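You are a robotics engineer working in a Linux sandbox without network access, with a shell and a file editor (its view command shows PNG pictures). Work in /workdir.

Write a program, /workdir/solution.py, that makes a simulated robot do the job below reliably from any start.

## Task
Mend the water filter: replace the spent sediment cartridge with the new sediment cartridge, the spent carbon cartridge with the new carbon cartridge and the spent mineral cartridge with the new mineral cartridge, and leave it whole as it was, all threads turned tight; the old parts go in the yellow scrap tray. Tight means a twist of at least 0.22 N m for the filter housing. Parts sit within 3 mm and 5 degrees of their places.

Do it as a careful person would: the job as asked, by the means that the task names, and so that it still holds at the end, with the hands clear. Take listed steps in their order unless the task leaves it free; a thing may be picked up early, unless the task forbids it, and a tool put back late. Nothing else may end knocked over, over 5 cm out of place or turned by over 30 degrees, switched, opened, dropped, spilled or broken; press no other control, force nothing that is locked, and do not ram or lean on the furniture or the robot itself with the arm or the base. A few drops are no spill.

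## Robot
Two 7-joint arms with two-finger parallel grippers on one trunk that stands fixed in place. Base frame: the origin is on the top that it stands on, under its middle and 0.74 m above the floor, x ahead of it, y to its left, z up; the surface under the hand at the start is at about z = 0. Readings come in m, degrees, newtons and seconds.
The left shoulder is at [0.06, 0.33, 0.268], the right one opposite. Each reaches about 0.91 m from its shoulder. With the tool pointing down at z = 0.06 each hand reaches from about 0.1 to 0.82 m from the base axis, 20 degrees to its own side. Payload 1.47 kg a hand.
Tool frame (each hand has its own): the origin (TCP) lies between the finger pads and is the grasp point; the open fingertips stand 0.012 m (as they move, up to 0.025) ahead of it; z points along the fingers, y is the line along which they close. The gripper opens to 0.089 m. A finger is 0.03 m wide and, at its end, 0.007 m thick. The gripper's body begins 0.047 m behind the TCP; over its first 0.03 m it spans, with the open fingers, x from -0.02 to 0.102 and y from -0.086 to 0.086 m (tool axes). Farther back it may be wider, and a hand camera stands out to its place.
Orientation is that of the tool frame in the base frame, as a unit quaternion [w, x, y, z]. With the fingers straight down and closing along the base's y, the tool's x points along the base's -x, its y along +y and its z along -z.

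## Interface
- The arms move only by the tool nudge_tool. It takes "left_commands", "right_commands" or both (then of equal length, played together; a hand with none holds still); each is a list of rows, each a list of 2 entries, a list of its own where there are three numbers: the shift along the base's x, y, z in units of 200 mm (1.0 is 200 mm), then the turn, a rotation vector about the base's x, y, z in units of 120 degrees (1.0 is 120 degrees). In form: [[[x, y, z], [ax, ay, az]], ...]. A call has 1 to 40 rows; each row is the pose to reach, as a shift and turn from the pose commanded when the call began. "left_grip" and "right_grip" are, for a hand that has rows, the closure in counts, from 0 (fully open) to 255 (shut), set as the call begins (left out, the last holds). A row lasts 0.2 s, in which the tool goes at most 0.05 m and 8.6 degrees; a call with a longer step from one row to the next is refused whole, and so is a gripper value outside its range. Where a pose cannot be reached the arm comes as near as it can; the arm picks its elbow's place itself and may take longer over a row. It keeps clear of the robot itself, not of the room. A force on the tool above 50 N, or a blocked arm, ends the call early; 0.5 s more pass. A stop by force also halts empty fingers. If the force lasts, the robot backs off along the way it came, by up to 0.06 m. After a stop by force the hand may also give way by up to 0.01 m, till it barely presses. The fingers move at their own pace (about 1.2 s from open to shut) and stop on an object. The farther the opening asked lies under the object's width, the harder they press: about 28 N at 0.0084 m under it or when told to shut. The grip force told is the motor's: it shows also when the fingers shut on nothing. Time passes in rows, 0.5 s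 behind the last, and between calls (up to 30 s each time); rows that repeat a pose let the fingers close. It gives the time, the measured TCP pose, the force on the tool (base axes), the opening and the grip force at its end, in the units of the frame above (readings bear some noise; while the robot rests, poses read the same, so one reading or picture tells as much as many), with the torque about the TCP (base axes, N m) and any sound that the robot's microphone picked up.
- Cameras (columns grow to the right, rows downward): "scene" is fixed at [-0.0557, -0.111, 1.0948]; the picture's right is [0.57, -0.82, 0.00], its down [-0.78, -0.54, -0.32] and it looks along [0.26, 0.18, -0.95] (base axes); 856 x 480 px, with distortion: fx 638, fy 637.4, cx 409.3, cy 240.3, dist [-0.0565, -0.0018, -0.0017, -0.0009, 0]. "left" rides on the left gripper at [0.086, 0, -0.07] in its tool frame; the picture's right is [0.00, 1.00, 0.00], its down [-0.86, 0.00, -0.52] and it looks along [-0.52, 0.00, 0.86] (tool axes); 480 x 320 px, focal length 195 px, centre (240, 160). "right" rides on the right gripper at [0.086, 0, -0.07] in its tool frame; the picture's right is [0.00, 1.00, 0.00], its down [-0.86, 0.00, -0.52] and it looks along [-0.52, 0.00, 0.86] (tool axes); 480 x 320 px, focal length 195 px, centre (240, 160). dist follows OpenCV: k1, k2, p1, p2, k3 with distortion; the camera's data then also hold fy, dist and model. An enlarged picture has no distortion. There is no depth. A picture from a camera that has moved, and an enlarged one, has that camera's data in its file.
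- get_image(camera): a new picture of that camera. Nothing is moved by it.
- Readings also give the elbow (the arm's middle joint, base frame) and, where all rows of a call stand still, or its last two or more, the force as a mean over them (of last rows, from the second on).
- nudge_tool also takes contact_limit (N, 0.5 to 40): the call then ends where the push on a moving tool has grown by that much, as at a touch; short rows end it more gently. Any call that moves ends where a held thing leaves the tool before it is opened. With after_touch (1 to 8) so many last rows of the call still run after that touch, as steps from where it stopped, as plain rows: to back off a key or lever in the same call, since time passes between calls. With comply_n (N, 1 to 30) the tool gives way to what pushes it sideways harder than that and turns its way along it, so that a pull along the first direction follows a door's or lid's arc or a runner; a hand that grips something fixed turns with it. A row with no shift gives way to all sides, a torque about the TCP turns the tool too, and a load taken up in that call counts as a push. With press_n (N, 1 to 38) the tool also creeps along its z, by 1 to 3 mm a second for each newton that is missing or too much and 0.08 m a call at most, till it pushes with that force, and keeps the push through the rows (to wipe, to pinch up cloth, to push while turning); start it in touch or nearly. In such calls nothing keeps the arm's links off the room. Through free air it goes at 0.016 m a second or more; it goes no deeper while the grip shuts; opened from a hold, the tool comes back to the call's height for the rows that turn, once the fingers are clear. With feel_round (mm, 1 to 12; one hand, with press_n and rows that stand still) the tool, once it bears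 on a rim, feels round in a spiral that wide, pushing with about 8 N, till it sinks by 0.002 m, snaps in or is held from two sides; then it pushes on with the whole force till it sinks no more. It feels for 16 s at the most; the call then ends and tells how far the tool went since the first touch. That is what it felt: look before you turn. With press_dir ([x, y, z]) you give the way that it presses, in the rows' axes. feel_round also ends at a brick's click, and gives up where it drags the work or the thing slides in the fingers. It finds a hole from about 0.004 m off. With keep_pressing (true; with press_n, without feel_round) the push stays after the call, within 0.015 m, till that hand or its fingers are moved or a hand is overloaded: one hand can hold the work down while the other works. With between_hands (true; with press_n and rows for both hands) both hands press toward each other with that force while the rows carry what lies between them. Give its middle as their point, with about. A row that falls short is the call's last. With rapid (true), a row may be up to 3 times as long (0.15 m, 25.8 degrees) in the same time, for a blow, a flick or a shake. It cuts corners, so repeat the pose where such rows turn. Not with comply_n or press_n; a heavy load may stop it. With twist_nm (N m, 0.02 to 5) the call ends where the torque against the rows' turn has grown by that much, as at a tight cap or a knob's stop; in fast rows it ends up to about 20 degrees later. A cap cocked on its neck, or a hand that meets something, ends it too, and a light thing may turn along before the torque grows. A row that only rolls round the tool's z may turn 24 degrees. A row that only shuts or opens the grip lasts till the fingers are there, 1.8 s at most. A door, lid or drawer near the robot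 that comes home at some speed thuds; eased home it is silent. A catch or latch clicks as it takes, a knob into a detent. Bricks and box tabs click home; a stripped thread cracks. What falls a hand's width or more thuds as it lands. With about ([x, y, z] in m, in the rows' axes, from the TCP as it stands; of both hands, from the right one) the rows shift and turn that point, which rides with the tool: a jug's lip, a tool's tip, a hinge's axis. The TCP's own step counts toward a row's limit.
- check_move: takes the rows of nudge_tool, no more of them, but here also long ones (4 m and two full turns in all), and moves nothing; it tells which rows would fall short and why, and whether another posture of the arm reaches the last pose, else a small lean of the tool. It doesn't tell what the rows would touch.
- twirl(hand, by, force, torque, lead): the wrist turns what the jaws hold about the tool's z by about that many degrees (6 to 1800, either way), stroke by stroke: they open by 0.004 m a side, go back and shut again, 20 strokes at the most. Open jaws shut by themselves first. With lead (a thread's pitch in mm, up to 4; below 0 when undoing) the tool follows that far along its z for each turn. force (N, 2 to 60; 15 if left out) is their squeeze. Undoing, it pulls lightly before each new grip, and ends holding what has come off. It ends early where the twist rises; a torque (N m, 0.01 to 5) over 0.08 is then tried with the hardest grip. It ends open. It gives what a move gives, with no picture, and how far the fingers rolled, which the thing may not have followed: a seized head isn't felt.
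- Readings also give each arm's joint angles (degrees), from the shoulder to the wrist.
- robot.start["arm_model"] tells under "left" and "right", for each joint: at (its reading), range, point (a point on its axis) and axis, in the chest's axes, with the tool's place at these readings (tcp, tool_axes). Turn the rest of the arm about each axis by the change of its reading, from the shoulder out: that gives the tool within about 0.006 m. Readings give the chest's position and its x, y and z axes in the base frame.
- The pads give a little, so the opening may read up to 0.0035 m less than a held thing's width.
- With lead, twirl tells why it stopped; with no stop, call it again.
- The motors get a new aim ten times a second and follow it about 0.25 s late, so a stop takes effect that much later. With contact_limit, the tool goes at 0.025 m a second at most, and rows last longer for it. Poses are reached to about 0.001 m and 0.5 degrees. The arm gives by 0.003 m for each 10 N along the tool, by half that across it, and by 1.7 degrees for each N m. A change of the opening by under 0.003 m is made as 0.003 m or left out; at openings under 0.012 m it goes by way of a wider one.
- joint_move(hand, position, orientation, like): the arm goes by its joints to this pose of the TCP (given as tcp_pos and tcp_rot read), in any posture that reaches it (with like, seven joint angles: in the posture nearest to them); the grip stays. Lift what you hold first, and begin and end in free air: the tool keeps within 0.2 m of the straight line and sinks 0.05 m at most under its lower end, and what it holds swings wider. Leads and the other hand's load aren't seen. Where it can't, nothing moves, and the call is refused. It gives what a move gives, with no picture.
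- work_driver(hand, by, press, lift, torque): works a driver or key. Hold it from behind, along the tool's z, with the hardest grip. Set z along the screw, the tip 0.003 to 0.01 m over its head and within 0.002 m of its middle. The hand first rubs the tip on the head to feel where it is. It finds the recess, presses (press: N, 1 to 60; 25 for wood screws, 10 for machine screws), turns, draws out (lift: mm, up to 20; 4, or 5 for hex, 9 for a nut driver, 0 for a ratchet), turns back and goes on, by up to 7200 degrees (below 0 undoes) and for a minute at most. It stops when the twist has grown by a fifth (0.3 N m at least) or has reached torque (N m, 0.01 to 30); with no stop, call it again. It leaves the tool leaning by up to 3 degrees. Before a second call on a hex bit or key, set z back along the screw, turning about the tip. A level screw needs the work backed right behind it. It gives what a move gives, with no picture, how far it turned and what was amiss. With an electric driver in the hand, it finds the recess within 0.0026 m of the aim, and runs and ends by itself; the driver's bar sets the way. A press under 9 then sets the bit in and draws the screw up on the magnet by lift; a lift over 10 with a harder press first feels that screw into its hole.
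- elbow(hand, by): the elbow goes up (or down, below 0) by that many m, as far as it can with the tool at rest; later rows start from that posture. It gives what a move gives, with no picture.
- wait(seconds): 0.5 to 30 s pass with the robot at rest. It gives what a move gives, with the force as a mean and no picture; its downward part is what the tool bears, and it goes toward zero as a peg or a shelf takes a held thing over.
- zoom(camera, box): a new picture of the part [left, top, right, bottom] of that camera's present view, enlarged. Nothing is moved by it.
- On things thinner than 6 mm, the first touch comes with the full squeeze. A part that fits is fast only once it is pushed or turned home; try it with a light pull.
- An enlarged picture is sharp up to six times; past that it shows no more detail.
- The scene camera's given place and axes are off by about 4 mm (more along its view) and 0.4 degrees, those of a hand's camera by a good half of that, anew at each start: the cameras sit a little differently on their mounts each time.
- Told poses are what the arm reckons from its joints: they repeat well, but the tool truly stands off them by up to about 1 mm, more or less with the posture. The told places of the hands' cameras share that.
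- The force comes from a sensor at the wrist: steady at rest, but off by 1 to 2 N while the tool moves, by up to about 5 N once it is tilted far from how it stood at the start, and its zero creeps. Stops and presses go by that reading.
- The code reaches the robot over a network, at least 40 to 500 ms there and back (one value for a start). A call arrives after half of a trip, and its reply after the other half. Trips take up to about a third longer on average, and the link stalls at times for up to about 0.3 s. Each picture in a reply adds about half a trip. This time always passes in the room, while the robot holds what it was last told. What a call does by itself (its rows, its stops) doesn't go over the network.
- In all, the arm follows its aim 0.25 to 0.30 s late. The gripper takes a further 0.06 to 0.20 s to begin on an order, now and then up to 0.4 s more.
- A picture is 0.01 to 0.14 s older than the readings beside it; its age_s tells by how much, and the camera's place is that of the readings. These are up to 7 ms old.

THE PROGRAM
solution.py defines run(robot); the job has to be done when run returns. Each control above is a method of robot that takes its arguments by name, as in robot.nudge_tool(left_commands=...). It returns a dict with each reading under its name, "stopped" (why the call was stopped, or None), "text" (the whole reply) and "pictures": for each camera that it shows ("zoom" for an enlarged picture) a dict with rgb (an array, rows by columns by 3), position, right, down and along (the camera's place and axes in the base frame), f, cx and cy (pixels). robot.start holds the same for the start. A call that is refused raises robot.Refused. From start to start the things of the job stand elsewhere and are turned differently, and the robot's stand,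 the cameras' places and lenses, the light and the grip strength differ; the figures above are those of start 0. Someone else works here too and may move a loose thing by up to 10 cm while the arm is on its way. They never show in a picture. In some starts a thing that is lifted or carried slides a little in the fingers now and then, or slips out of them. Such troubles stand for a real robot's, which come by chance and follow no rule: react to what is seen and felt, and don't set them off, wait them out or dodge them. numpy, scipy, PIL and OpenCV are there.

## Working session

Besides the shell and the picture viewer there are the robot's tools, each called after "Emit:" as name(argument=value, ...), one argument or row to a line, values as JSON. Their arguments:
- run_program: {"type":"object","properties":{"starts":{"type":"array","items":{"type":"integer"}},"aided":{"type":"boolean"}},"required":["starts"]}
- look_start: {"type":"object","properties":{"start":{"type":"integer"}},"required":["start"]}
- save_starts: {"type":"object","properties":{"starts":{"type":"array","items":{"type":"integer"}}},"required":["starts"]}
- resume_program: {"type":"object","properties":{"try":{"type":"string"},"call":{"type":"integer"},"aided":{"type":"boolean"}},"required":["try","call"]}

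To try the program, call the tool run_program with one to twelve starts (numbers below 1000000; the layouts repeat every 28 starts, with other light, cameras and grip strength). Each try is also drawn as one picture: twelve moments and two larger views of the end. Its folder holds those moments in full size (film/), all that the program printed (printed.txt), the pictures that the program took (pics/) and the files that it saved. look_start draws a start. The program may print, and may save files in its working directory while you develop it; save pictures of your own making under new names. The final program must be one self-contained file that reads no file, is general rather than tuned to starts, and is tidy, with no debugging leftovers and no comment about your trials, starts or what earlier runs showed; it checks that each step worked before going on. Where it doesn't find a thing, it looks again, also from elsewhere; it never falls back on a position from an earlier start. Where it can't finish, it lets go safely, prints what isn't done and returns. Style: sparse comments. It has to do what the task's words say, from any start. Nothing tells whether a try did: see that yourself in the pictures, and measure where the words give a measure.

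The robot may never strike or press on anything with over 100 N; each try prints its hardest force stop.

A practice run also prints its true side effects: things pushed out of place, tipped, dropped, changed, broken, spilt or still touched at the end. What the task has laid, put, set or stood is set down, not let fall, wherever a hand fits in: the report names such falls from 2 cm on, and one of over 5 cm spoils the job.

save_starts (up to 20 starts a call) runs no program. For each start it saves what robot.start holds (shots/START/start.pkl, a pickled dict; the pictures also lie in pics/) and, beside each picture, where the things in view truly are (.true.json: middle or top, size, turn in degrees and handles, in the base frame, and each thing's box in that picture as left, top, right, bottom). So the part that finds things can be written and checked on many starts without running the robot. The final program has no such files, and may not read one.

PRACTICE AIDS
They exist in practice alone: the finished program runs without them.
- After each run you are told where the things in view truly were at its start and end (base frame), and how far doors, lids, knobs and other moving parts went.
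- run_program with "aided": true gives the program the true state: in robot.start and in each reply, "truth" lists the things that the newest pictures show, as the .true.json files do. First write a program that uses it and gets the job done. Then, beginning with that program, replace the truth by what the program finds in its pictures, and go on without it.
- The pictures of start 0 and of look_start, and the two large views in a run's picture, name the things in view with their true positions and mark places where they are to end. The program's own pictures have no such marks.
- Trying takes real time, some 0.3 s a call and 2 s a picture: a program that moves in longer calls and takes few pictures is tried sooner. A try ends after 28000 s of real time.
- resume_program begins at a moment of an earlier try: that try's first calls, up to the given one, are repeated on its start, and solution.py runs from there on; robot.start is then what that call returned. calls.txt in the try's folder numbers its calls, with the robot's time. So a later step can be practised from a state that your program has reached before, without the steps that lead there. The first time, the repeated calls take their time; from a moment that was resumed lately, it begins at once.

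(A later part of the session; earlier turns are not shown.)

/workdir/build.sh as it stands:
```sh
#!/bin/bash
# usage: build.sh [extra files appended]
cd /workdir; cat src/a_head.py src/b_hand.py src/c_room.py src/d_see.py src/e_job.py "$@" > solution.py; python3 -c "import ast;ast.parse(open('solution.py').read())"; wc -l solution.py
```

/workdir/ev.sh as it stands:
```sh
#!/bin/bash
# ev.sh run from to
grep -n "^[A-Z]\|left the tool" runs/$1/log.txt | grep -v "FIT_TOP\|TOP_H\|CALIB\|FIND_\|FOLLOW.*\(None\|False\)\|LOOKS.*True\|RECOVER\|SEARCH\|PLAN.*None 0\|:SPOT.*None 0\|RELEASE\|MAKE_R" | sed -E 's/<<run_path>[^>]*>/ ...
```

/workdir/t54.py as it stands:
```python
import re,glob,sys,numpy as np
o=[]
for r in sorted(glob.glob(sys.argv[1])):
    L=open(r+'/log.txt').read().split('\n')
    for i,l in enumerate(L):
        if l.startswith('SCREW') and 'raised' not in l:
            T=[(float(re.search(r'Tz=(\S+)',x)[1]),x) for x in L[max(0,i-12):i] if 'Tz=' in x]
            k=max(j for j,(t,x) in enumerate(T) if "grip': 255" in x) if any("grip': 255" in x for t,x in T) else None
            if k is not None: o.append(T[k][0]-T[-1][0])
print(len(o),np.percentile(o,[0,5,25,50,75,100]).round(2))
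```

Emit:
run_program(
  starts=[150,152,153,154,155,156,158,159,198,200],
  aided=true,
)

```text
start 150: the program ran to its end; ended at 628 s after 362 calls; force stops 0; side effects: none; picture: runs/030_start150/film.png
truly, at the start (base frame, m): new sediment cartridge middle [0.38, 0.195, 0.05], turned -42.0 degrees; new carbon cartridge middle [0.15, 0.209, 0.05], turned 64.0 degrees; new mineral cartridge middle [0.159, -0.097, 0.05], turned -97.0 degrees; filter housing middle [0.32, 0.08, 0.091], turned -90.0 degrees; filter housing middle [0.32, -0.02, 0.091], turned -90.0 degrees; filter housing middle [0.32, -0.12, 0.091], turned -90.0 degrees; spent sediment cartridge middle [0.32, 0.08, 0.08], turned -90.0 degrees; spent carbon cartridge middle [0.32, -0.02, 0.08], turned -90.0 degrees; spent mineral cartridge middle [0.32, -0.12, 0.08], turned -90.0 degrees; yellow scrap tray top [0.296, -0.346, 0.004], turned -93.0 degrees; water filter base middle [0.32, -0.04, 0.088], turned -90.0 degrees; water filter leaflet middle [0.622, -0.126, 0.133], turned -94.0 degrees; yellow scrap tray middle [0.296, -0.346, 0.018], turned -93.0 degrees; mill top board middle [0.31, 0.39, 0.017], turned -90.0 degrees
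truly, at the end (base frame, m): new sediment cartridge middle [0.316, 0.089, 0.08], turned -63.0 degrees; new carbon cartridge middle [0.48, 0.259, 0.05], turned 107.0 degrees; new mineral cartridge middle [0.159, -0.097, 0.05], turned -97.0 degrees; filter housing middle [0.316, 0.089, 0.091], turned -78.0 degrees; filter housing middle [0.317, -0.011, 0.091], turned -89.0 degrees; filter housing middle [0.318, -0.111, 0.091], turned -89.0 degrees; spent sediment cartridge middle [0.293, -0.375, 0.054], turned 40.0 degrees; spent carbon cartridge middle [0.317, -0.011, 0.08], turned -90.0 degrees; spent mineral cartridge middle [0.318, -0.111, 0.08], turned -89.0 degrees
EVENT 86.2 left slip; EVENT 144.9 left slip; dropped sed; Stopped: enough; retakes left 8, shoves 0, lifted [False, False, False]
The filter is mended.
elbow -0.4461 time 627.7

start 152: the program ran to its end; ended at 440 s after 208 calls; force stops 0; side effects: none; picture: runs/030_start152/film.png
truly, at the start (base frame, m): new sediment cartridge middle [0.122, 0.135, 0.05], turned 32.0 degrees; new carbon cartridge middle [0.279, 0.268, 0.05], turned -158.0 degrees; new mineral cartridge middle [0.497, 0.202, 0.05], turned 135.0 degrees; filter housing middle [0.32, 0.08, 0.091], turned -90.0 degrees; filter housing middle [0.32, -0.02, 0.091], turned -90.0 degrees; filter housing middle [0.32, -0.12, 0.091], turned -90.0 degrees; spent sediment cartridge middle [0.32, 0.08, 0.08], turned -90.0 degrees; spent carbon cartridge middle [0.32, -0.02, 0.08], turned -90.0 degrees; spent mineral cartridge middle [0.32, -0.12, 0.08], turned -90.0 degrees; yellow scrap tray top [0.259, -0.369, 0.004], turned -91.0 degrees; water filter leaflet middle [0.555, -0.067, 0.133], turned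 -83.0 degrees; water filter base middle [0.32, -0.04, 0.088], turned -90.0 degrees; yellow scrap tray middle [0.259, -0.369, 0.018], turned -91.0 degrees; spindle bridge middle [0.425, 0.42, 0.01], turned -90.0 degrees; mill top board middle [0.31, 0.39, 0.017], turned -90.0 degrees
truly, at the end (base frame, m): new sediment cartridge middle [0.32, 0.079, 0.08], turned 61.0 degrees; new carbon cartridge middle [0.279, 0.268, 0.05], turned -158.0 degrees; new mineral cartridge middle [0.497, 0.202, 0.05], turned 135.0 degrees; filter housing middle [0.32, 0.08, 0.091], turned -179.0 degrees; filter housing middle [0.32, -0.02, 0.091], turned -90.0 degrees; filter housing middle [0.32, -0.12, 0.091], turned -90.0 degrees; spent sediment cartridge middle [0.302, -0.37, 0.024], turned 89.0 degrees; spent carbon cartridge middle [0.32, -0.02, 0.08], turned -90.0 degrees; spent mineral cartridge middle [0.32, -0.12, 0.08], turned -90.0 degrees; yellow scrap tray top [0.26, -0.365, 0.004], turned -90.0 degrees
dropped sed; Stopped: enough; retakes left 8, shoves 0, lifted [False, False, False]
The filter is mended.
elbow -0.4502 time 439.7

start 153: the program ran to its end; ended at 797 s after 408 calls; force stops 0; side effects: none; picture: runs/030_start153/film.png
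truly, at the start (base frame, m): new sediment cartridge middle [0.26, 0.373, 0.05], turned -95.0 degrees; new carbon cartridge middle [0.159, 0.13, 0.05], turned 28.0 degrees; new mineral cartridge middle [0.443, 0.351, 0.05], turned 164.0 degrees; filter housing middle [0.27, 0.23, 0.091], turned -90.0 degrees; filter housing middle [0.27, 0.13, 0.091], turned -90.0 degrees; filter housing middle [0.27, 0.03, 0.091], turned -90.0 degrees; spent sediment cartridge middle [0.27, 0.23, 0.08], turned -90.0 degrees; spent carbon cartridge middle [0.27, 0.13, 0.08], turned -90.0 degrees; spent mineral cartridge middle [0.27, 0.03, 0.08], turned -90.0 degrees; yellow scrap tray top [0.255, -0.174, 0.004], turned -100.0 degrees; water filter leaflet middle [0.548, 0.038, 0.133], turned -86.0 degrees; spindle bridge middle [0.375, 0.57, 0.01], turned -90.0 degrees; mill top board middle [0.26, 0.54, 0.017], turned -90.0 degrees; mill back wall middle [0.24, 0.645, 0.031], turned 0.0 degrees; grounds drawer middle [0.383, 0.71, 0.028], turned -90.0 degrees; water filter base middle [0.27, 0.11, 0.088], turned -90.0 degrees
truly, at the end (base frame, m): new sediment cartridge middle [0.27, 0.23, 0.08], turned -148.0 degrees; new carbon cartridge middle [0.269, 0.13, 0.08], turned 49.0 degrees; new mineral cartridge middle [0.443, 0.351, 0.05], turned 164.0 degrees; filter housing middle [0.269, 0.231, 0.091], turned 168.0 degrees; filter housing middle [0.269, 0.131, 0.091], turned 177.0 degrees; filter housing middle [0.27, 0.031, 0.091], turned -90.0 degrees; spent sediment cartridge middle [0.327, -0.152, 0.054], turned -111.0 degrees; spent carbon cartridge middle [0.284, -0.184, 0.024], turned -110.0 degrees; spent mineral cartridge middle [0.27, 0.031, 0.08], turned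 -90.0 degrees; yellow scrap tray top [0.255, -0.175, 0.004], turned -100.0 degrees
dropped car; EVENT 660.7 left slip; Stopped: enough; retakes left 8, shoves 0, lifted [False, False, False]
The filter is mended.
elbow -0.344 time 797.2

start 154: the program ran to its end; ended at 388 s after 210 calls; force stops 0; side effects: none; picture: runs/030_start154/film.png
truly, at the start (base frame, m): new sediment cartridge middle [0.446, 0.224, 0.05], turned 33.0 degrees; new carbon cartridge middle [0.202, 0.162, 0.05], turned 62.0 degrees; new mineral cartridge middle [0.401, 0.358, 0.05], turned 91.0 degrees; filter housing middle [0.32, 0.23, 0.091], turned -90.0 degrees; filter housing middle [0.32, 0.13, 0.091], turned -90.0 degrees; filter housing middle [0.32, 0.03, 0.091], turned -90.0 degrees; spent sediment cartridge middle [0.32, 0.23, 0.08], turned -90.0 degrees; spent carbon cartridge middle [0.32, 0.13, 0.08], turned -90.0 degrees; spent mineral cartridge middle [0.32, 0.03, 0.08], turned -90.0 degrees; yellow scrap tray top [0.272, -0.196, 0.004], turned -79.0 degrees; water filter leaflet middle [0.635, 0.079, 0.133], turned -84.0 degrees; water filter base middle [0.32, 0.11, 0.088], turned -90.0 degrees; mill top board middle [0.31, 0.54, 0.017], turned -90.0 degrees; spindle bridge middle [0.425, 0.57, 0.01], turned -90.0 degrees; mill back wall middle [0.29, 0.645, 0.031], turned 0.0 degrees; yellow scrap tray middle [0.272, -0.196, 0.018], turned -79.0 degrees
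truly, at the end (base frame, m): new sediment cartridge middle [0.321, 0.23, 0.08], turned 42.0 degrees; new carbon cartridge middle [0.202, 0.162, 0.05], turned 62.0 degrees; new mineral cartridge middle [0.401, 0.358, 0.05], turned 91.0 degrees; filter housing middle [0.32, 0.23, 0.091], turned 167.0 degrees; filter housing middle [0.32, 0.13, 0.091], turned -90.0 degrees; filter housing middle [0.32, 0.03, 0.091], turned -90.0 degrees; spent sediment cartridge middle [0.316, -0.191, 0.024], turned 10.0 degrees; spent carbon cartridge middle [0.32, 0.13, 0.08], turned -90.0 degrees; spent mineral cartridge middle [0.32, 0.03, 0.08], turned -90.0 degrees; yellow scrap tray top [0.272, -0.199, 0.004], turned -79.0 degrees
dropped sed; Stopped: enough; retakes left 6, shoves 0, lifted [False, False, False]
The filter is mended.
elbow -0.3399 time 388.0

start 155: the program ran to its end; ended at 356 s after 179 calls; force stops 0; side effects: none; picture: runs/030_start155/film.png
truly, at the start (base frame, m): new sediment cartridge middle [0.414, 0.092, 0.05], turned -165.0 degrees; new carbon cartridge middle [0.203, 0.3, 0.05], turned -86.0 degrees; new mineral cartridge middle [0.201, 0.138, 0.05], turned -150.0 degrees; filter housing middle [0.32, 0.18, 0.091], turned -90.0 degrees; filter housing middle [0.32, 0.08, 0.091], turned -90.0 degrees; filter housing middle [0.32, -0.02, 0.091], turned -90.0 degrees; spent sediment cartridge middle [0.32, 0.18, 0.08], turned -90.0 degrees; spent carbon cartridge middle [0.32, 0.08, 0.08], turned -90.0 degrees; spent mineral cartridge middle [0.32, -0.02, 0.08], turned -90.0 degrees; yellow scrap tray top [0.299, -0.241, 0.004], turned -106.0 degrees; water filter base middle [0.32, 0.06, 0.088], turned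 -90.0 degrees; water filter leaflet middle [0.591, 0.113, 0.133], turned -80.0 degrees; yellow scrap tray middle [0.299, -0.241, 0.018], turned -106.0 degrees
truly, at the end (base frame, m): new sediment cartridge middle [0.321, 0.18, 0.08], turned -176.0 degrees; new carbon cartridge middle [0.203, 0.3, 0.05], turned -86.0 degrees; new mineral cartridge middle [0.201, 0.138, 0.05], turned -150.0 degrees; filter housing middle [0.32, 0.18, 0.091], turned 165.0 degrees; filter housing middle [0.32, 0.08, 0.091], turned -90.0 degrees; filter housing middle [0.32, -0.02, 0.091], turned -90.0 degrees; spent sediment cartridge middle [0.371, -0.232, 0.054], turned -99.0 degrees; spent carbon cartridge middle [0.32, 0.08, 0.08], turned -90.0 degrees; spent mineral cartridge middle [0.32, -0.02, 0.08], turned -90.0 degrees; yellow scrap tray top [0.299, -0.241, 0.004], turned -106.0 degrees
dropped sed; Stopped: enough; retakes left 7, shoves 0, lifted [False, False, False]
The filter is mended.
elbow -0.3471 time 355.9

start 156: the program ran to its end; ended at 549 s after 280 calls; force stops 0; side effects: none; picture: runs/030_start156/film.png
truly, at the start (base frame, m): new sediment cartridge middle [0.317, 0.167, 0.05], turned 20.0 degrees; new carbon cartridge middle [0.115, -0.012, 0.05], turned -93.0 degrees; new mineral cartridge middle [0.549, 0.09, 0.05], turned -178.0 degrees; filter housing middle [0.32, -0.02, 0.091], turned -90.0 degrees; filter housing middle [0.32, -0.12, 0.091], turned -90.0 degrees; filter housing middle [0.32, -0.22, 0.091], turned -90.0 degrees; spent sediment cartridge middle [0.32, -0.02, 0.08], turned -90.0 degrees; spent carbon cartridge middle [0.32, -0.12, 0.08], turned -90.0 degrees; spent mineral cartridge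 middle [0.32, -0.22, 0.08], turned -90.0 degrees; yellow scrap tray top [0.25, -0.443, 0.004], turned -104.0 degrees; water filter base middle [0.32, -0.14, 0.088], turned -90.0 degrees; water filter leaflet middle [0.613, -0.198, 0.133], turned -87.0 degrees; yellow scrap tray middle [0.25, -0.443, 0.018], turned -104.0 degrees; mill top board middle [0.31, 0.29, 0.017], turned -90.0 degrees
truly, at the end (base frame, m): new sediment cartridge middle [0.321, -0.021, 0.08], turned 28.0 degrees; new carbon cartridge middle [0.115, -0.012, 0.05], turned -93.0 degrees; new mineral cartridge middle [0.549, 0.09, 0.05], turned -178.0 degrees; filter housing middle [0.32, -0.02, 0.091], turned -178.0 degrees; filter housing middle [0.32, -0.12, 0.091], turned -90.0 degrees; filter housing middle [0.32, -0.22, 0.091], turned -90.0 degrees; spent sediment cartridge middle [0.302, -0.456, 0.024], turned -106.0 degrees; spent carbon cartridge middle [0.32, -0.12, 0.08], turned -90.0 degrees; spent mineral cartridge middle [0.32, -0.22, 0.08], turned -90.0 degrees; yellow scrap tray top [0.269, -0.445, 0.004], turned -106.0 degrees
dropped sed; Stopped: enough; retakes left 5, shoves 2, lifted [False, False, False]
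The filter is mended.
elbow -0.477 time 549.3

start 158: the program ran to its end; ended at 740 s after 361 calls; force stops 0; side effects: none; picture: runs/030_start158/film.png
truly, at the start (base frame, m): new sediment cartridge middle [0.157, -0.062, 0.05], turned -62.0 degrees; new carbon cartridge middle [0.105, 0.166, 0.05], turned 86.0 degrees; new mineral cartridge middle [0.375, 0.253, 0.05], turned -53.0 degrees; filter housing middle [0.32, 0.08, 0.091], turned -90.0 degrees; filter housing middle [0.32, -0.02, 0.091], turned -90.0 degrees; filter housing middle [0.32, -0.12, 0.091], turned -90.0 degrees; spent sediment cartridge middle [0.32, 0.08, 0.08], turned -90.0 degrees; spent carbon cartridge middle [0.32, -0.02, 0.08], turned -90.0 degrees; spent mineral cartridge middle [0.32, -0.12, 0.08], turned -90.0 degrees; yellow scrap tray top [0.305, -0.347, 0.004], turned -112.0 degrees; water filter base middle [0.32, -0.04, 0.088], turned -90.0 degrees; water filter leaflet middle [0.568, -0.021, 0.133], turned -86.0 degrees; yellow scrap tray middle [0.305, -0.347, 0.018], turned -112.0 degrees
truly, at the end (base frame, m): new sediment cartridge middle [0.32, 0.08, 0.08], turned -31.0 degrees; new carbon cartridge middle [0.319, -0.02, 0.08], turned 107.0 degrees; new mineral cartridge middle [0.375, 0.253, 0.05], turned -53.0 degrees; filter housing middle [0.32, 0.08, 0.091], turned -178.0 degrees; filter housing middle [0.32, -0.02, 0.091], turned -176.0 degrees; filter housing middle [0.32, -0.12, 0.091], turned -90.0 degrees; spent sediment cartridge middle [0.296, -0.375, 0.054], turned -157.0 degrees; spent carbon cartridge middle [0.355, -0.399, 0.054], turned -139.0 degrees; spent mineral cartridge middle [0.32, -0.12, 0.08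], turned -90.0 degrees
dropped car; Stopped: enough; retakes left 8, shoves 0, lifted [False, False, False]
The filter is mended.
elbow -0.442 time 740.2

start 159: the program ran to its end; ended at 519 s after 288 calls; force stops 0; side effects: none; picture: runs/030_start159/film.png
truly, at the start (base frame, m): new sediment cartridge middle [0.171, 0.142, 0.05], turned -112.0 degrees; new carbon cartridge middle [0.356, 0.341, 0.05], turned 49.0 degrees; new mineral cartridge middle [0.461, 0.388, 0.05], turned -61.0 degrees; filter housing middle [0.32, 0.18, 0.091], turned -90.0 degrees; filter housing middle [0.32, 0.08, 0.091], turned -90.0 degrees; filter housing middle [0.32, -0.02, 0.091], turned -90.0 degrees; spent sediment cartridge middle [0.32, 0.18, 0.08], turned -90.0 degrees; spent carbon cartridge middle [0.32, 0.08, 0.08], turned -90.0 degrees; spent mineral cartridge middle [0.32, -0.02, 0.08], turned -90.0 degrees; yellow scrap tray top [0.304, -0.238, 0.004], turned -102.0 degrees; water filter leaflet middle [0.626, 0.027, 0.133], turned -96.0 degrees; water filter base middle [0.32, 0.06, 0.088], turned -90.0 degrees; yellow scrap tray middle [0.304, -0.238, 0.018], turned -102.0 degrees
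truly, at the end (base frame, m): new sediment cartridge middle [0.32, 0.18, 0.08], turned -97.0 degrees; new carbon cartridge middle [0.319, 0.081, 0.08], turned 3.0 degrees; new mineral cartridge middle [0.461, 0.388, 0.05], turned -61.0 degrees; filter housing middle [0.32, 0.18, 0.091], turned 168.0 degrees; filter housing middle [0.32, 0.08, 0.091], turned -177.0 degrees; filter housing middle [0.32, -0.02, 0.091], turned -90.0 degrees; spent sediment cartridge middle [0.377, -0.223, 0.054], turned -105.0 degrees; spent carbon cartridge middle [0.301, -0.267, 0.054], turned -101.0 degrees; spent mineral cartridge middle [0.32, -0.02, 0.08], turned -90.0 degrees; yellow scrap tray top [0.305, -0.238, 0.004], turned -102.0 degrees
dropped car; Stopped: enough; retakes left 7, shoves 0, lifted [False, False, False]
The filter is mended.
elbow -0.3659 time 518.6

start 198: the program ran to its end; ended at 800 s after 399 calls; force stops 0; side effects: none; picture: runs/030_start198/film.png
truly, at the start (base frame, m): new sediment cartridge middle [0.325, -0.009, 0.05], turned 114.0 degrees; new carbon cartridge middle [0.139, 0.018, 0.05], turned -46.0 degrees; new mineral cartridge middle [0.193, -0.315, 0.05], turned -34.0 degrees; filter housing middle [0.32, -0.12, 0.091], turned -90.0 degrees; filter housing middle [0.32, -0.22, 0.091], turned -90.0 degrees; filter housing middle [0.32, -0.32, 0.091], turned -90.0 degrees; spent sediment cartridge middle [0.32, -0.12, 0.08], turned -90.0 degrees; spent carbon cartridge middle [0.32, -0.22, 0.08], turned -90.0 degrees; spent mineral cartridge middle [0.32, -0.32, 0.08], turned -90.0 degrees; yellow scrap tray top [0.244, -0.517, 0.004], turned -88.0 degrees; yellow scrap tray middle [0.244, -0.517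, 0.018], turned -88.0 degrees; water filter base middle [0.32, -0.24, 0.088], turned -90.0 degrees; water filter leaflet middle [0.632, -0.237, 0.133], turned -84.0 degrees; mill top board middle [0.31, 0.19, 0.017], turned -90.0 degrees; spindle bridge middle [0.425, 0.22, 0.01], turned -90.0 degrees
truly, at the end (base frame, m): new sediment cartridge middle [0.32, -0.119, 0.08], turned 104.0 degrees; new carbon cartridge middle [0.321, -0.219, 0.08], turned -85.0 degrees; new mineral cartridge middle [0.321, -0.32, 0.08], turned 7.0 degrees; filter housing middle [0.32, -0.12, 0.091], turned 180.0 degrees; filter housing middle [0.32, -0.22, 0.091], turned -168.0 degrees; filter housing middle [0.32, -0.32, 0.091], turned -135.0 degrees; spent sediment cartridge middle [0.181, -0.543, 0.054], turned 171.0 degrees; spent carbon cartridge middle [0.313, -0.538, 0.054], turned -168.0 degrees; spent mineral cartridge middle [0.247, -0.54, 0.054], turned -169.0 degrees
dropped min; retakes left 7 shoves 0; The filter is mended.
elbow -0.5161 time 799.5

start 200: the program ran to its end; ended at 1071 s after 511 calls; force stops 0; side effects: none; picture: runs/030_start200/film.png
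truly, at the start (base frame, m): new sediment cartridge middle [0.207, 0.341, 0.05], turned 113.0 degrees; new carbon cartridge middle [0.197, 0.119, 0.05], turned 22.0 degrees; new mineral cartridge middle [0.435, 0.165, 0.05], turned 138.0 degrees; filter housing middle [0.32, 0.18, 0.091], turned -90.0 degrees; filter housing middle [0.32, 0.08, 0.091], turned -90.0 degrees; filter housing middle [0.32, -0.02, 0.091], turned -90.0 degrees; spent sediment cartridge middle [0.32, 0.18, 0.08], turned -90.0 degrees; spent carbon cartridge middle [0.32, 0.08, 0.08], turned -90.0 degrees; spent mineral cartridge middle [0.32, -0.02, 0.08], turned -90.0 degrees; yellow scrap tray top [0.371, -0.242, 0.004], turned -83.0 degrees; spindle bridge middle [0.425, 0.52, 0.01], turned -90.0 degrees; water filter leaflet middle [0.601, -0.036, 0.133], turned -90.0 degrees; water filter base middle [0.32, 0.06, 0.088], turned -90.0 degrees; mill top board middle [0.31, 0.49, 0.017], turned -90.0 degrees; yellow scrap tray middle [0.371, -0.242, 0.018], turned -83.0 degrees; grounds drawer middle [0.433, 0.66, 0.028], turned -90.0 degrees
truly, at the end (base frame, m): new sediment cartridge middle [0.319, 0.18, 0.08], turned 138.0 degrees; new carbon cartridge middle [0.319, 0.08, 0.08], turned 35.0 degrees; new mineral cartridge middle [0.319, -0.021, 0.08], turned -118.0 degrees; filter housing middle [0.32, 0.18, 0.091], turned 167.0 degrees; filter housing middle [0.32, 0.08, 0.091], turned -178.0 degrees; filter housing middle [0.32, -0.02, 0.091], turned -179.0 degrees; spent sediment cartridge middle [0.434, -0.207, 0.054], turned -99.0 degrees; spent carbon cartridge middle [0.368, -0.215, 0.054], turned -61.0 degrees; spent mineral cartridge middle [0.311, -0.279, 0.054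], turned 104.0 degrees; yellow scrap tray top [0.369, -0.243, 0.004], turned -83.0 degrees
dropped min; retakes left 5 shoves 0; The filter is mended.
elbow -0.3711 time 1071.0
```

```bash
cd /workdir && ./ev.sh 030_start150 40 900 175 | grep -v "FIT_HOLD\|CANDID" | head -60; python3 t54.py 2>/dev/null | tail -3
```

```text
47:FEEL_DOWN (([0.320 0.080 0.145 ],136.123,0),5) -> 0.000
55:UNSCREW (left,<sediment housing [0.320 0.080] 0.030 None>) -> None
59: 86.2 l n=9 p=[0.320, 0.080, 0.298] F=[0.1, 0.4, 0.0] Tz=0.01 g=0.018 el=0.347 q=[ 24 -24 16 128 7 76 118] stopped in row 8 (left hand): the held thing left the tool; the c
69:MOVE_SEATS ({1: array([ 0.32, -0.02]), 2: array([ 0.32 , -0.116])},0.007) -> None
89:MOVE_SEATS ({1: array([ 0.3208104, -0.0196099]), 2: array([ 0.3201643, -0.119963 ])},0.002) -> None
93:PLAN (<sediment housing [0.320 0.078] 0.036 None>) -> (left,([0.320 0.078 0.148 ],135.995,0),(0,0.112,0))
102:FEEL_DOWN (([0.320 0.080 0.148 ],135.995,0),5) -> 0.000
113: 144.9 l n=8 p=[0.16, 0.040, 0.195] F=[0.0, 0.2, 0.1] Tz=0.01 g=0.02 el=0.426 q=[ 68 -31 3 151 2 60 -1] {'contact_limit': 4.0} stopped in row 4 (left hand): the held thing
114:FEEL_DOWN (([0.16 0.04 0.094],109.025,0),4) -> 0.101
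115:SET_DOWN (left,<sediment housing [0.16 0.040] 0.036 None>,([0.16 0.04 0.112],109.025,0),(table,[0.16 0.04],0,0.010)) raised Lost()
125:MOVE_SEATS ({1: array([ 0.316, -0.01 ]), 2: array([ 0.318, -0.108])},0.007) -> None
145:STUDY (<sediment housing [0.16 0.040] 0.036 None>,[0.168 0.164],0.002,[ 0.823 0.547 -0.146]) -> ([0.169 0.168],0,[0.848 0.528 0. ])
154:MOVE_SEATS ({1: array([ 0.3176582, -0.0103129]), 2: array([ 0.3188806, -0.1102988])},0.002) -> None
164:PLAN (<new carbon [0.152 0.208] 0.000 None>) -> (left,([0.152 0.208 0.084],127.019,0),(0,0.084,0))
166:PLAN (<new carbon [0.152 0.208] 0.000 None>) -> (left,([0.152 0.208 0.084],127.019,0),(0,0.084,0))
174:FEEL_DOWN (([0.147 0.213 0.084 ],127.019,0),5) -> 0.007
185:MOVE_SEATS ({1: array([ 0.316, -0.01 ]), 2: array([ 0.318, -0.108])},0.007) -> None
205:MOVE_SEATS ({1: array([ 0.3171099, -0.0109616]), 2: array([ 0.3188963, -0.1100012])},0.002) -> None
211:PLAN (<new carbon [0.151 0.211] 0.000 None>) -> (left,([0.151 0.211 0.084 ],127.743,-12),(-12,0.084,0))
213:PLAN (<new carbon [0.151 0.211] 0.000 None>) -> (left,([0.151 0.211 0.084 ],127.743,-12),(-12,0.084,0))
221:FEEL_DOWN (([0.147 0.213 0.084 ],127.743,-12),5) -> 0.000
234:FEEL_DOWN (([0.48 0.26 0.066],170.537,-12),4) -> 0.018
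235:SET_DOWN (left,<new carbon [0.147 0.213] 0.000 None>,([0.48 0.26 0.084],170.537,-12),(table,[0.48 0.26],0,0.016)) -> True
244:PLAN (<sediment housing [0.169 0.168] 0.000 [0.85 0.53 0. ]>) -> (left,([0.204 0.189 0.030],211.930,-25),(65,0.102,0.001))
249:FEEL_DOWN (([0.204 0.189 0.030],211.930,-25),5) -> 0.000
252:REFUSED joint_move left [0.141 0.081 0.302] [ 23. -29. -0. 148. 50. 104. -132.] it found no way there; nothing moved
253:REFUSED joint_move left [0.141 0.081 0.302] [ 8. -30. 12. 147. 53. 110. -136.] it found no way there; nothing moved
260:FEEL_DOWN (([0.141 0.080 0.084 ],32.744,65),4) -> 0.019
261:SET_DOWN (left,<sediment housing [0.169 0.168] 0.000 [0.85 0.53 0. ]>,([0.141 0.080 0.102 ],32.744,65),(table,[0.14 0.08],0,0.010)) -> True
274:MOVE_SEATS ({1: array([ 0.316, -0.01 ]), 2: array([ 0.318, -0.108])},0.007) -> None
294:MOVE_SEATS ({1: array([ 0.3171907, -0.0100695]), 2: array([ 0.3189833, -0.1103243])},0.002) -> None
296:PLAN (<spent sediment [0.314 0.088] 0.030 None>) -> (right,([0.314 0.088 0.114],-121.285,0),(0,0.084,0))
304:FEEL_DOWN (([0.315 0.089 0.114 ],-121.285,0),5) -> 0.000
312:DROPPED over tray
323:MOVE_SEATS ({1: array([ 0.316, -0.012]), 2: array([ 0.318, -0.108])},0.007) -> None
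344:STUDY (<spent sediment [ 0.296 -0.359] 0.030 None>,[ 0.306 -0.262],0.031,[-0.017 0.809 -0.587]) -> ([ 0.306 -0.260],0.027,[-0.009 0.803 -0.595])
352:MOVE_SEATS ({1: array([ 0.3170854, -0.0104935]), 2: array([ 0.3186396, -0.1105107])},0.002) -> None
354:PLAN (<spent sediment [ 0.306 -0.260] 0.028 [-0.01 0.8 -0.6 ]>) -> (right,([ 0.306 -0.283 0.077],-89.315,45),(-8.464,0.085,-0.009))
358:FEEL_DOWN (([ 0.306 -0.283 0.077],-89.315,45),5) -> 0.000
369:FEEL_DOWN (([ 0.304 -0.376 0.071 ],-190.887,-8.464),4) -> 0.019
370:SET_DOWN (right,<spent sediment [ 0.306 -0.260] 0.028 [-0.01 0.8 -0.6 ]>,([ 0.304 -0.376 0.089 ],-190.887,-8.464),(tray,[ 0.295 -0.375],0.004,0)) -> True
384:MOVE_SEATS ({1: array([ 0.3170854, -0.0124935]), 2: array([ 0.3170854, -0.1084935])},0.007) -> None
404:MOVE_SEATS ({1: array([ 0.3163009, -0.0104268]), 2: array([ 0.3186843, -0.1104865])},0.002) -> None
407:PLAN (<new sediment [0.38 0.194] 0.000 None>) -> (left,([0.38 0.194 0.084],156.974,0),(0,0.084,0))
415:FEEL_DOWN (([0.379 0.195 0.084 ],156.974,0),5) -> 0.000
428:FEEL_DOWN (([0.315 0.090 0.106 ],136.817,0),4) -> 0.008
429:SET_DOWN (left,<new sediment [0.379 0.195] 0.000 None>,([0.315 0.090 0.114 ],136.817,0),(seat,[0.315 0.090],0.030,0)) -> True
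436:PLAN (<sediment housing [0.142 0.078] 0.000 None>) -> (left,([0.142 0.078 0.112],108.024,0),(0,0.112,0))
446:FEEL_DOWN (([0.140 0.078 0.112 ],108.024,0),5) -> 0.000
459:FEEL_DOWN (([0.315 0.090 0.14 ],136.817,0),4) -> 0.008
460:SET_DOWN (left,<sediment housing [0.140 0.078] 0.000 None>,([0.315 0.090 0.148 ],136.817,0),(seat,[0.315 0.090],0.036,0)) -> True
476:FEEL_DOWN (([0.316 0.090 0.148 ],261.817,0),5) -> 0.000
492:SCREW (<sediment housing [0.316 0.090] 0.030 None>,[0.315 0.090]) -> None
```

```bash
cd /workdir && ./build.sh && wc -l solution.py && sed -n 1,420p solution.py
```

```text
1466 solution.py
1466 solution.py
"""Replace the three cartridges of the water filter and scrap the spent ones."""
from collections import namedtuple
from functools import cached_property, partial
from itertools import chain, permutations, product

import cv2
import numpy as np
from scipy import ndimage, optimize
from scipy.spatial.transform import Rotation

# A part is gripped depth below its top, which shows rings of these radii. Its sides are (from, to, radius);
# its hoops are (level, radius, way of the face they bound, or 0 where they show through the glass).
Shape = namedtuple("Shape", "radius height depth rings sides hoops")
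CARTRIDGE = Shape(0.0215, 0.100, 0.016, (0.0212, 0.007), ((0.0, 0.1, 0.021),),
                  ((0.0, 0.0212, -1), (0.0, 0.007, -1), (0.1, 0.007, 1), (0.1, 0.0212, 1)))
HOUSING = Shape(0.029, 0.122, 0.010, (0.0285,), ((0.0, 0.013, 0.0268), (0.013, 0.106, 0.0253), (0.106, 0.122, 0.029)),
                ((0.0, 0.0235, 0), (0.0, 0.0268, 0), (0.013, 0.0268, 0), (0.106, 0.029, -1), (0.1215, 0.029, 1)))
MOUTH = HOUSING._replace(rings=(0.0245,))
STAGES = ("sediment", "carbon", "mineral")
DECK, COLLAR = 0.030, 0.011
SEAT_SPACING = 0.100
TRAY_HALF, TRAY_RIM, TRAY_FLOOR = (0.110, 0.070), 0.035, 0.004


# ---------------------------------------------------------------- hands

# yaw turns the downward tool about z and is not wrapped; pitch raises the camera's side.
Pose = namedtuple("Pose", "pos yaw pitch")
# With the held part upright: the tool's pitch, its height over the part's foot and its offset from the part's axis.
Hold = namedtuple("Hold", "pitch rise offset")
FULL_GAP = 0.0889
HOVER, TALLEST = 0.23, 0.28
UPPER_ARM, FOREARM, WRIST_ASIDE, WRIST_BEHIND = 0.2977, 0.351, 0.076, 0.247


def pose(x, y, z, yaw, pitch=0.0):
    return Pose(np.array([x, y, z], float), float(yaw), float(pitch))


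def at_height(p, z):
    return pose(p.pos[0], p.pos[1], z, p.yaw, p.pitch)


def raised(p, by):
    return at_height(p, p.pos[2] + by)


def turn_of(p):
    return Rotation.from_euler("ZY", [p.yaw, 180.0 + p.pitch], degrees=True)


def wrist_of(p):
    return p.pos - turn_of(p).apply([0.0, 0.0, WRIST_BEHIND])


def wrap(angle):
    return (angle + 180.0) % 360.0 - 180.0


def heading(angle):
    return np.array([np.cos(np.radians(angle)), np.sin(np.radians(angle))])


def angle_of(v):
    return np.degrees(np.arctan2(v[1], v[0]))


def dist(a, b):
    return float(np.linalg.norm(np.subtract(a, b)))


class Hand:
    """One arm. Its twist (yaw less the bearing from its column) stays clear of the wrist's ends."""

    def __init__(self, robot, name):
        self.robot, self.name = robot, name
        self.side = 1.0 if name == "left" else -1.0
        self.model = robot.start["arm_model"][name]
        self.chest = np.array(robot.start["chest position"])
        self.column = np.array(self.model["point"][0][:2])
        self.side_room = 0.3 if name == "left" else 0.005
        self.lens, self.clutter_gap = Lens(), None
        self.reply = robot.start
        self.pose = self.measured()
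        self.resting = False

    def read(self, key):
        return np.array(self.reply[f"{self.name}_{key}"], float)

    @property
    def gap(self):
        return float(self.read("finger_gap"))

    @property
    def slipped(self):
        return "left the tool" in (self.reply.get("stopped") or "")

    def bearing(self, xy):
        return angle_of(np.asarray(xy)[:2] - self.column)

    def radius(self, xy):
        return dist(np.asarray(xy)[:2], self.column)

    def aim(self, xy, z, twist, pitch=0.0):
        return pose(xy[0], xy[1], z, self.bearing(xy) + self.side * twist, pitch)

    def usable_yaw(self, xy, yaw):
        middle = self.aim(xy, 0.0, 180.0).yaw
        return middle + wrap(yaw - middle)

    def measured(self):
        pos, (w, x, y, z) = self.read("tcp_pos"), self.read("tcp_rot")
        axes = Rotation.from_quat([x, y, z, w]).as_matrix()
        yaw = angle_of(axes[:2, 1]) - 90.0
        near = self.aim(pos, 0.0, 180.0 + self.read("joint angles")[6]).yaw
        pitch = np.degrees(np.arctan2(axes[2, 0], -axes[2, 2]))
        return Pose(pos, near + wrap(yaw - near), pitch)

    def look(self, box=None):
        reply = self.robot.zoom(camera=self.name, box=box) if box else self.robot.get_image(camera=self.name)
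        return View(reply["pictures"]["zoom" if box else self.name], self.gap, self.lens, turn_of(self.pose))

    def rows(self, poses):
        back = turn_of(self.pose).inv()
        return [[((p.pos - self.pose.pos) / 0.2).tolist(),
                 ((turn_of(p) * back).as_rotvec(degrees=True) / 120.0).tolist()] for p in poses]

    def play(self, poses, gap=None, **options):
        """Sends poses as rows; False if the hand was stopped or fell short."""
        self.resting = False
        if gap is not None:
            options[f"{self.name}_grip"] = int(round(255 * (1 - min(gap, FULL_GAP) / FULL_GAP)))
        for i in range(0, len(poses), 40):
            part = poses[i:i + 40]
            self.reply = self.robot.nudge_tool(**{f"{self.name}_commands": self.rows(part)}, **options)
            now = self.measured()
            if self.reply["stopped"] or dist(now.pos, part[-1].pos) > 0.006:
                self.pose = now
                return False
            self.pose = part[-1]
        return True

    def move(self, *stops, step=0.035, turn=8.0, **options):
        """Goes through the stops in straight lines, easing in and out."""
        points = np.array([[*p.pos, p.yaw, p.pitch] for p in (self.pose, *stops)])
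        legs = np.diff(points, axis=0)
        cost = np.maximum(np.linalg.norm(legs[:, :3], axis=1) / step, np.hypot(legs[:, 3], legs[:, 4]) / turn)
        marks = np.concatenate([[0.0], np.cumsum(cost + 1e-9)])
        count = int(np.ceil(marks[-1])) + 2
        pace = np.minimum(1.0, np.minimum(np.arange(1, count + 1), np.arange(count, 0, -1)) / 2.5)
        pace = pace if pace.sum() >= marks[-1] else np.insert(pace, count // 2, 1.0)
        times = np.cumsum(pace) / pace.sum() * marks[-1]
        path = np.column_stack([np.interp(times, marks, c) for c in points.T])
        return self.play([pose(*row) for row in path], **options)

    def feel_down(self, goal, limit):
        """Sinks until it touches; returns how far above the goal it ends."""
        if not self.move(goal, contact_limit=limit) and self.pose.pos[2] > goal.pos[2] + 0.008 and not self.slipped:
            self.move(goal, contact_limit=limit)
        return self.pose.pos[2] - goal.pos[2]

    def grip(self, gap):
        self.play([self.pose], gap=gap)
        return self.gap

    def roll(self, yaw, gap, step=22.0, shift=0.0, **options):
        """Sets the fingers, then turns about the tool's own axis."""
        count = int(np.ceil(abs(yaw - self.pose.yaw) / step))
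        yaws = np.linspace(self.pose.yaw, yaw, count + 1)
        return self.play([Pose(self.pose.pos + shift, y, 0.0) for y in yaws], gap=gap, **options)

    def links(self, angles):
        """Tool position, tool rotation and elbow position at these joint angles."""
        points = np.array([self.model["tcp"], self.model["point"][3]])
        axes = np.array(self.model["tool_axes"]).T
        turns = np.radians(angles - self.model["at"])[:, None] * self.model["axis"]
        for j, turn in reversed(list(enumerate(Rotation.from_rotvec(turns).as_matrix()))):
            moved = slice(0, 2 if j < 3 else 1)
            points[moved] = (points[moved] - self.model["point"][j]) @ turn.T + self.model["point"][j]
            axes = turn @ axes
        return points[0] + self.chest, axes, points[1] + self.chest

    def strain(self, p):
        """How awkward a pose is: infinite out of reach, or where the elbow could meet a wall at the side."""
        wrist = wrist_of(p)
        radius, rise = self.radius(wrist), wrist[2] - self.chest[2]
        span = np.hypot(radius - WRIST_ASIDE, rise)
        folded = max(0.0, 0.175 - span)
        if radius < (0.152 if rise > 0.04 else 0.2) or span > 0.643 or (folded and self.side_room < 0.3):
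            return np.inf
        bend = np.arccos(np.clip((UPPER_ARM ** 2 + span ** 2 - FOREARM ** 2) / (2 * UPPER_ARM * span), -1.0, 1.0))
        elbow = UPPER_ARM * np.cos(np.arctan2(rise, radius - WRIST_ASIDE) + bend)
        spare = self.side_room - self.side * elbow * heading(self.bearing(wrist))[1]
        if spare < 0.0:
            return np.inf
        return 0.02 * max(0.0, radius - 0.45) + 0.2 * max(0.0, 0.18 - radius) + 0.1 * (folded + max(0.0, 0.06 - spare))

    def postures(self, goal):
        """Joint angles for the pose, those first whose way there keeps the elbow off a wall at the side."""
        axes, start = turn_of(goal).as_matrix(), self.read("joint angles")
        bearing = self.bearing(wrist_of(goal))
        roll = self.side * (goal.yaw - bearing) - 180.0
        low, high = np.array(self.model["range"]).T

        def miss(angles, swivel):
            pos, now, _ = self.links(angles)
            return np.concatenate([300 * (pos - goal.pos), 40 * (now - axes).ravel(), [angles[2] - swivel]])

        found = []
        for swivel in (0.0, 12.0, 24.0, 40.0):
            guess = [-self.side * bearing - swivel, -30.0, swivel, 120.0, 0.0, 85.0, roll]
            fit = optimize.least_squares(miss, guess, args=(swivel,), method="lm", max_nfev=300)
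            if fit.cost < 0.05 and np.all((low < fit.x) & (fit.x < high)):
                out = max(self.side * (self.links(q)[2][1] - self.column[1]) for q in np.linspace(start, fit.x, 5)[2:])
                found.append((max(0.0, out - self.side_room), fit.x))
        found.sort(key=lambda f: f[0])
        return [angles for out, angles in found if out < found[0][0] + 0.02]

    def brush(self, postures, hang):
        """How far the hand and what hangs under it travel low and near to clutter on the way through the postures."""
        path = np.array([self.links(q)[0] for a, b in zip(postures, postures[1:]) for q in np.linspace(a, b, 13)])
        low, near = TALLEST + 0.02 + hang - path[:, 2], 0.07 - self.clutter_gap(path[:, :2])
        danger = np.clip(low / 0.03, 0.0, 1.0) * np.maximum(near / 0.07, 0.0)
        return (danger[1:] + danger[:-1]) / 2 @ np.linalg.norm(np.diff(path, axis=0), axis=1)

    def detour(self, goal, hang):
        """A pose nearer the column by way of which a swing to the goal stays farther from clutter, or None."""
        start, ends = self.read("joint angles"), self.postures(goal)
        direct = self.brush([start, ends[0]], hang) if ends and self.clutter_gap else 0.0
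        way = heading((self.bearing(self.pose.pos) + self.bearing(goal.pos)) / 2)
        halfway = np.mean([(p.pos[2], p.yaw, p.pitch) for p in (self.pose, goal)], axis=0)
        for radius in (0.3, 0.36, 0.42) if direct > 0.02 else ():
            via = pose(*(self.column + radius * way), *halfway)
            middles = self.postures(via) if self.strain(via) < np.inf else []
            if middles and self.brush([start, middles[0], ends[0]], hang) < direct - 0.02:
                return via
        return None

    def swing(self, goal, hang=0.02):
        via = self.detour(goal, hang)
        return (via is None or self.turn_joints(via)) and self.turn_joints(goal)

    def turn_joints(self, goal):
        """Goes to the goal by the joints; a hand that finds no way from close by the trunk first draws away from it."""
        self.resting = False
        x, y, z, w = turn_of(goal).as_quat()
        postures = self.postures(goal)
        for angles in postures:
            try:
                self.reply = self.robot.joint_move(hand=self.name, position=goal.pos.tolist(),
                                                   orientation=[w, x, y, z], like=angles.tolist())
            except self.robot.Refused:
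                continue
            self.pose = self.measured() if self.reply["stopped"] else goal
            return not self.reply["stopped"]
        away = Pose(self.pose.pos + [0.08, 0.0, 0.04], self.pose.yaw, 0.7 * self.pose.pitch)
        return bool(postures) and self.pose.pos[0] < 0.2 and self.move(away) and self.turn_joints(goal)

    def travel(self, goal):
        """Rises clear of everything on the table and swings over to the goal."""
        if self.pose.pos[2] < HOVER - 0.005 and not self.move(at_height(self.pose, HOVER)):
            return False
        return self.swing(goal)

    def reaches(self, goal):
        try:
            text = self.robot.check_move(**{f"{self.name}_commands": self.rows([goal])})["text"]
        except self.robot.Refused:
            return False
        return "short" not in text or "another posture of the arm reaches" in text

    def rest(self):
        if not self.resting:
            out = np.degrees(np.arcsin(min(self.side_room / 0.27, 0.75)))
            self.resting = self.travel(self.aim(self.column + 0.27 * heading(self.side * out), 0.58, 180.0))

# ---------------------------------------------------------------- clearance

# An upright obstacle: in plan, all that lies within radius of the line from a to b.
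Post = namedtuple("Post", "a b radius top")
MAST = [Post((0.0, 0.0), (-0.1, 0.0), 0.052, 0.12), Post((-0.02, 0.0), (-0.08, 0.0), 0.035, 1.0)]


def gripper_points(p, gap):
    s = gap / 2
    corner = [(0.015, s + 0.007, 0.022), (0.015, s + 0.015, 0.012), (0.015, s + 0.017, -0.022),
              (0.008, s + 0.033, -0.039), (0.008, s + 0.049, -0.054), (0.022, 0.05, -0.048),
              (0.022, 0.02, -0.048)]
    corner += [(x, y, z) for x, z in ((0.035, -0.12), (0.035, -0.16), (0.05, -0.22), (0.06, -0.28)) for y in (x / 3, x)]
    camera = [(0.075, -0.078), (0.1, -0.066), (0.113, -0.09), (0.055, -0.1), (-0.057, -0.082)]
    points = [(i * x, j * y, z) for x, y, z in corner for i in (-1, 1) for j in (-1, 1)]
    points += [(x, y, z) for x, z in camera for y in (-0.02, 0.0, 0.02)]
    return p.pos + turn_of(p).apply(points)


def beside(xy, post):
    a, line = np.asarray(post.a), np.subtract(post.b, post.a)
    along = np.clip((xy - a) @ line / (line @ line + 1e-12), 0.0, 1.0)
    return np.linalg.norm(xy - a - along[..., None] * line, axis=-1) - post.radius


def clearance(points, posts):
    least = points[:, 2].min()
    for post in posts:
        side, above = beside(points[:, :2], post), points[:, 2] - post.top
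        least = min(least, np.where(np.minimum(side, above) > 0, np.hypot(side, above), np.maximum(side, above)).min())
    return least

# ---------------------------------------------------------------- seeing

UP, DOWN = np.array([0.0, 0.0, 1.0]), np.array([0.0, 0.0, -1.0])
# How a cartridge's ribbed side differs from its top in the two hues and in brightness, and by how much that varies.
SIDE_SHADE, SIDE_SPREAD = (0.02, 0.05, -0.45), (0.08, 0.11, 0.45)


class Grid:
    """A patch of the table's plan; rows run along x and columns along y."""

    def __init__(self, low, high, step):
        self.low, self.step = np.array(low, float), step
        self.xy = np.stack(np.meshgrid(*(np.arange(a, b, step) for a, b in zip(low, high)), indexing="ij"), axis=-1)

    @classmethod
    def round(cls, xy, reach, step):
        return cls(np.subtract(xy, reach), np.add(xy, reach), step)

    def at(self, z):
        return np.dstack([self.xy, np.full(self.xy.shape[:2], z)])

    def value(self, image, xy):
        return ndimage.map_coordinates(image, ((np.atleast_2d(xy) - self.low) / self.step).T, order=1, mode="nearest")

    def peaks(self, score, least):
        top = (score == ndimage.maximum_filter(score, int(0.03 / self.step))) & (score > least)
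        return sorted(zip(score[top], self.xy[top]), key=lambda peak: -peak[0])


def mixes(*values):
    return np.array(list(product(*values)), float)


def hue(tones):
    return -np.diff(tones, axis=-1)


def slopes(tones):
    return cv2.Sobel(tones, -1, 0, 1, scale=0.125) + 1j * cv2.Sobel(tones, -1, 1, 0, scale=0.125)


def edge_field(tones, blur, soft):
    """Edges as complex numbers: the angle is twice the normal's, the size saturates at 1."""
    field = (slopes(cv2.GaussianBlur(tones, (0, 0), blur)) ** 2).mean(axis=2)
    return field / (np.abs(field) + soft ** 2)


class Lens:
    """What is learnt about a hand's camera: its offset along the tool's axes and the table's hue in it."""

    def __init__(self):
        self.offset, self.table, self.calibrated = np.zeros(3), None, False


class View:
    def __init__(self, picture, gap, lens, turn):
        self.rgb, self.gap, self.lens = picture["rgb"], gap, lens
        self.place, self.turn = np.array(picture["position"], float), turn.as_matrix()
        self.axes = np.array([picture["right"], picture["down"], picture["along"]], float)
        self.f, self.centre = picture["f"], np.array([picture["cx"], picture["cy"]])
        self.tones = np.log(self.rgb.astype(np.float32) + 12.0)

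    @property
    def eye(self):
        return self.place + self.turn @ self.lens.offset

    @cached_property
    def edges(self):
        field = edge_field(self.tones, 1.0, 0.025) if self.f < 250 else edge_field(self.tones, 1.6, 0.012)
        return np.dstack([field.real, field.imag]).astype(np.float32)

    @cached_property
    def smooth(self):
        return cv2.GaussianBlur(self.tones, (0, 0), 1.2 if self.f < 250 else 4.0)

    @cached_property
    def cover(self):
        """Per pixel: whether it shows the bare table, and whether it shows the yellow tray."""
        tones = self.smooth
        red, yellow = np.moveaxis(hue(tones) - self.lens.table, -1, 0)
        even = (tones[..., 1] > np.log(50.0)) & (np.abs(slopes(tones[..., 1])) < 0.05)
        bare = (np.abs(red) < 0.09) & (np.abs(yellow) < 0.13) & even
        return np.dstack([bare, (yellow > 0.35) & (red < 0.22)]).astype(np.float32)

    def project(self, points):
        """Pixels of the points, and which of them are in the picture and clear of the fingers."""
        local = (points - self.eye) @ self.axes.T
        ray = local[..., :2] / np.maximum(local[..., 2:], 1e-3)
        uv = self.centre + self.f * ray - 0.5
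        inside = np.all((uv > 1) & (uv < np.array(self.rgb.shape[1::-1]) - 2), axis=-1)
        free = (ray[..., 1] < 0.13) | ((np.abs(ray[..., 0]) < self.gap / 0.23) & (ray[..., 1] < 0.7))
        return uv.astype(np.float32), inside & free

    def sample(self, image, points):
        uv, seen = self.project(points)
        return cv2.remap(image, uv, None, cv2.INTER_LINEAR, borderMode=cv2.BORDER_REPLICATE), seen

    def trust(self, points):
        """How much this view counts at the points: most where it looks straight down."""
        sight = points - self.eye
        return (sight[..., 2] ** 2 / np.sum(sight ** 2, axis=-1)) ** 2


def table_hue(views):
    points = Grid((0.05, -0.45), (0.5, 0.35), 0.01).at(0.0)
    return np.median(np.concatenate([hue(t[seen]) for t, seen in (v.sample(v.tones, points) for v in views)]), axis=0)


def cover_votes(views, points):
    total = weight = 0.0
    for view in views:
        cover, seen = view.sample(view.cover, points)
```

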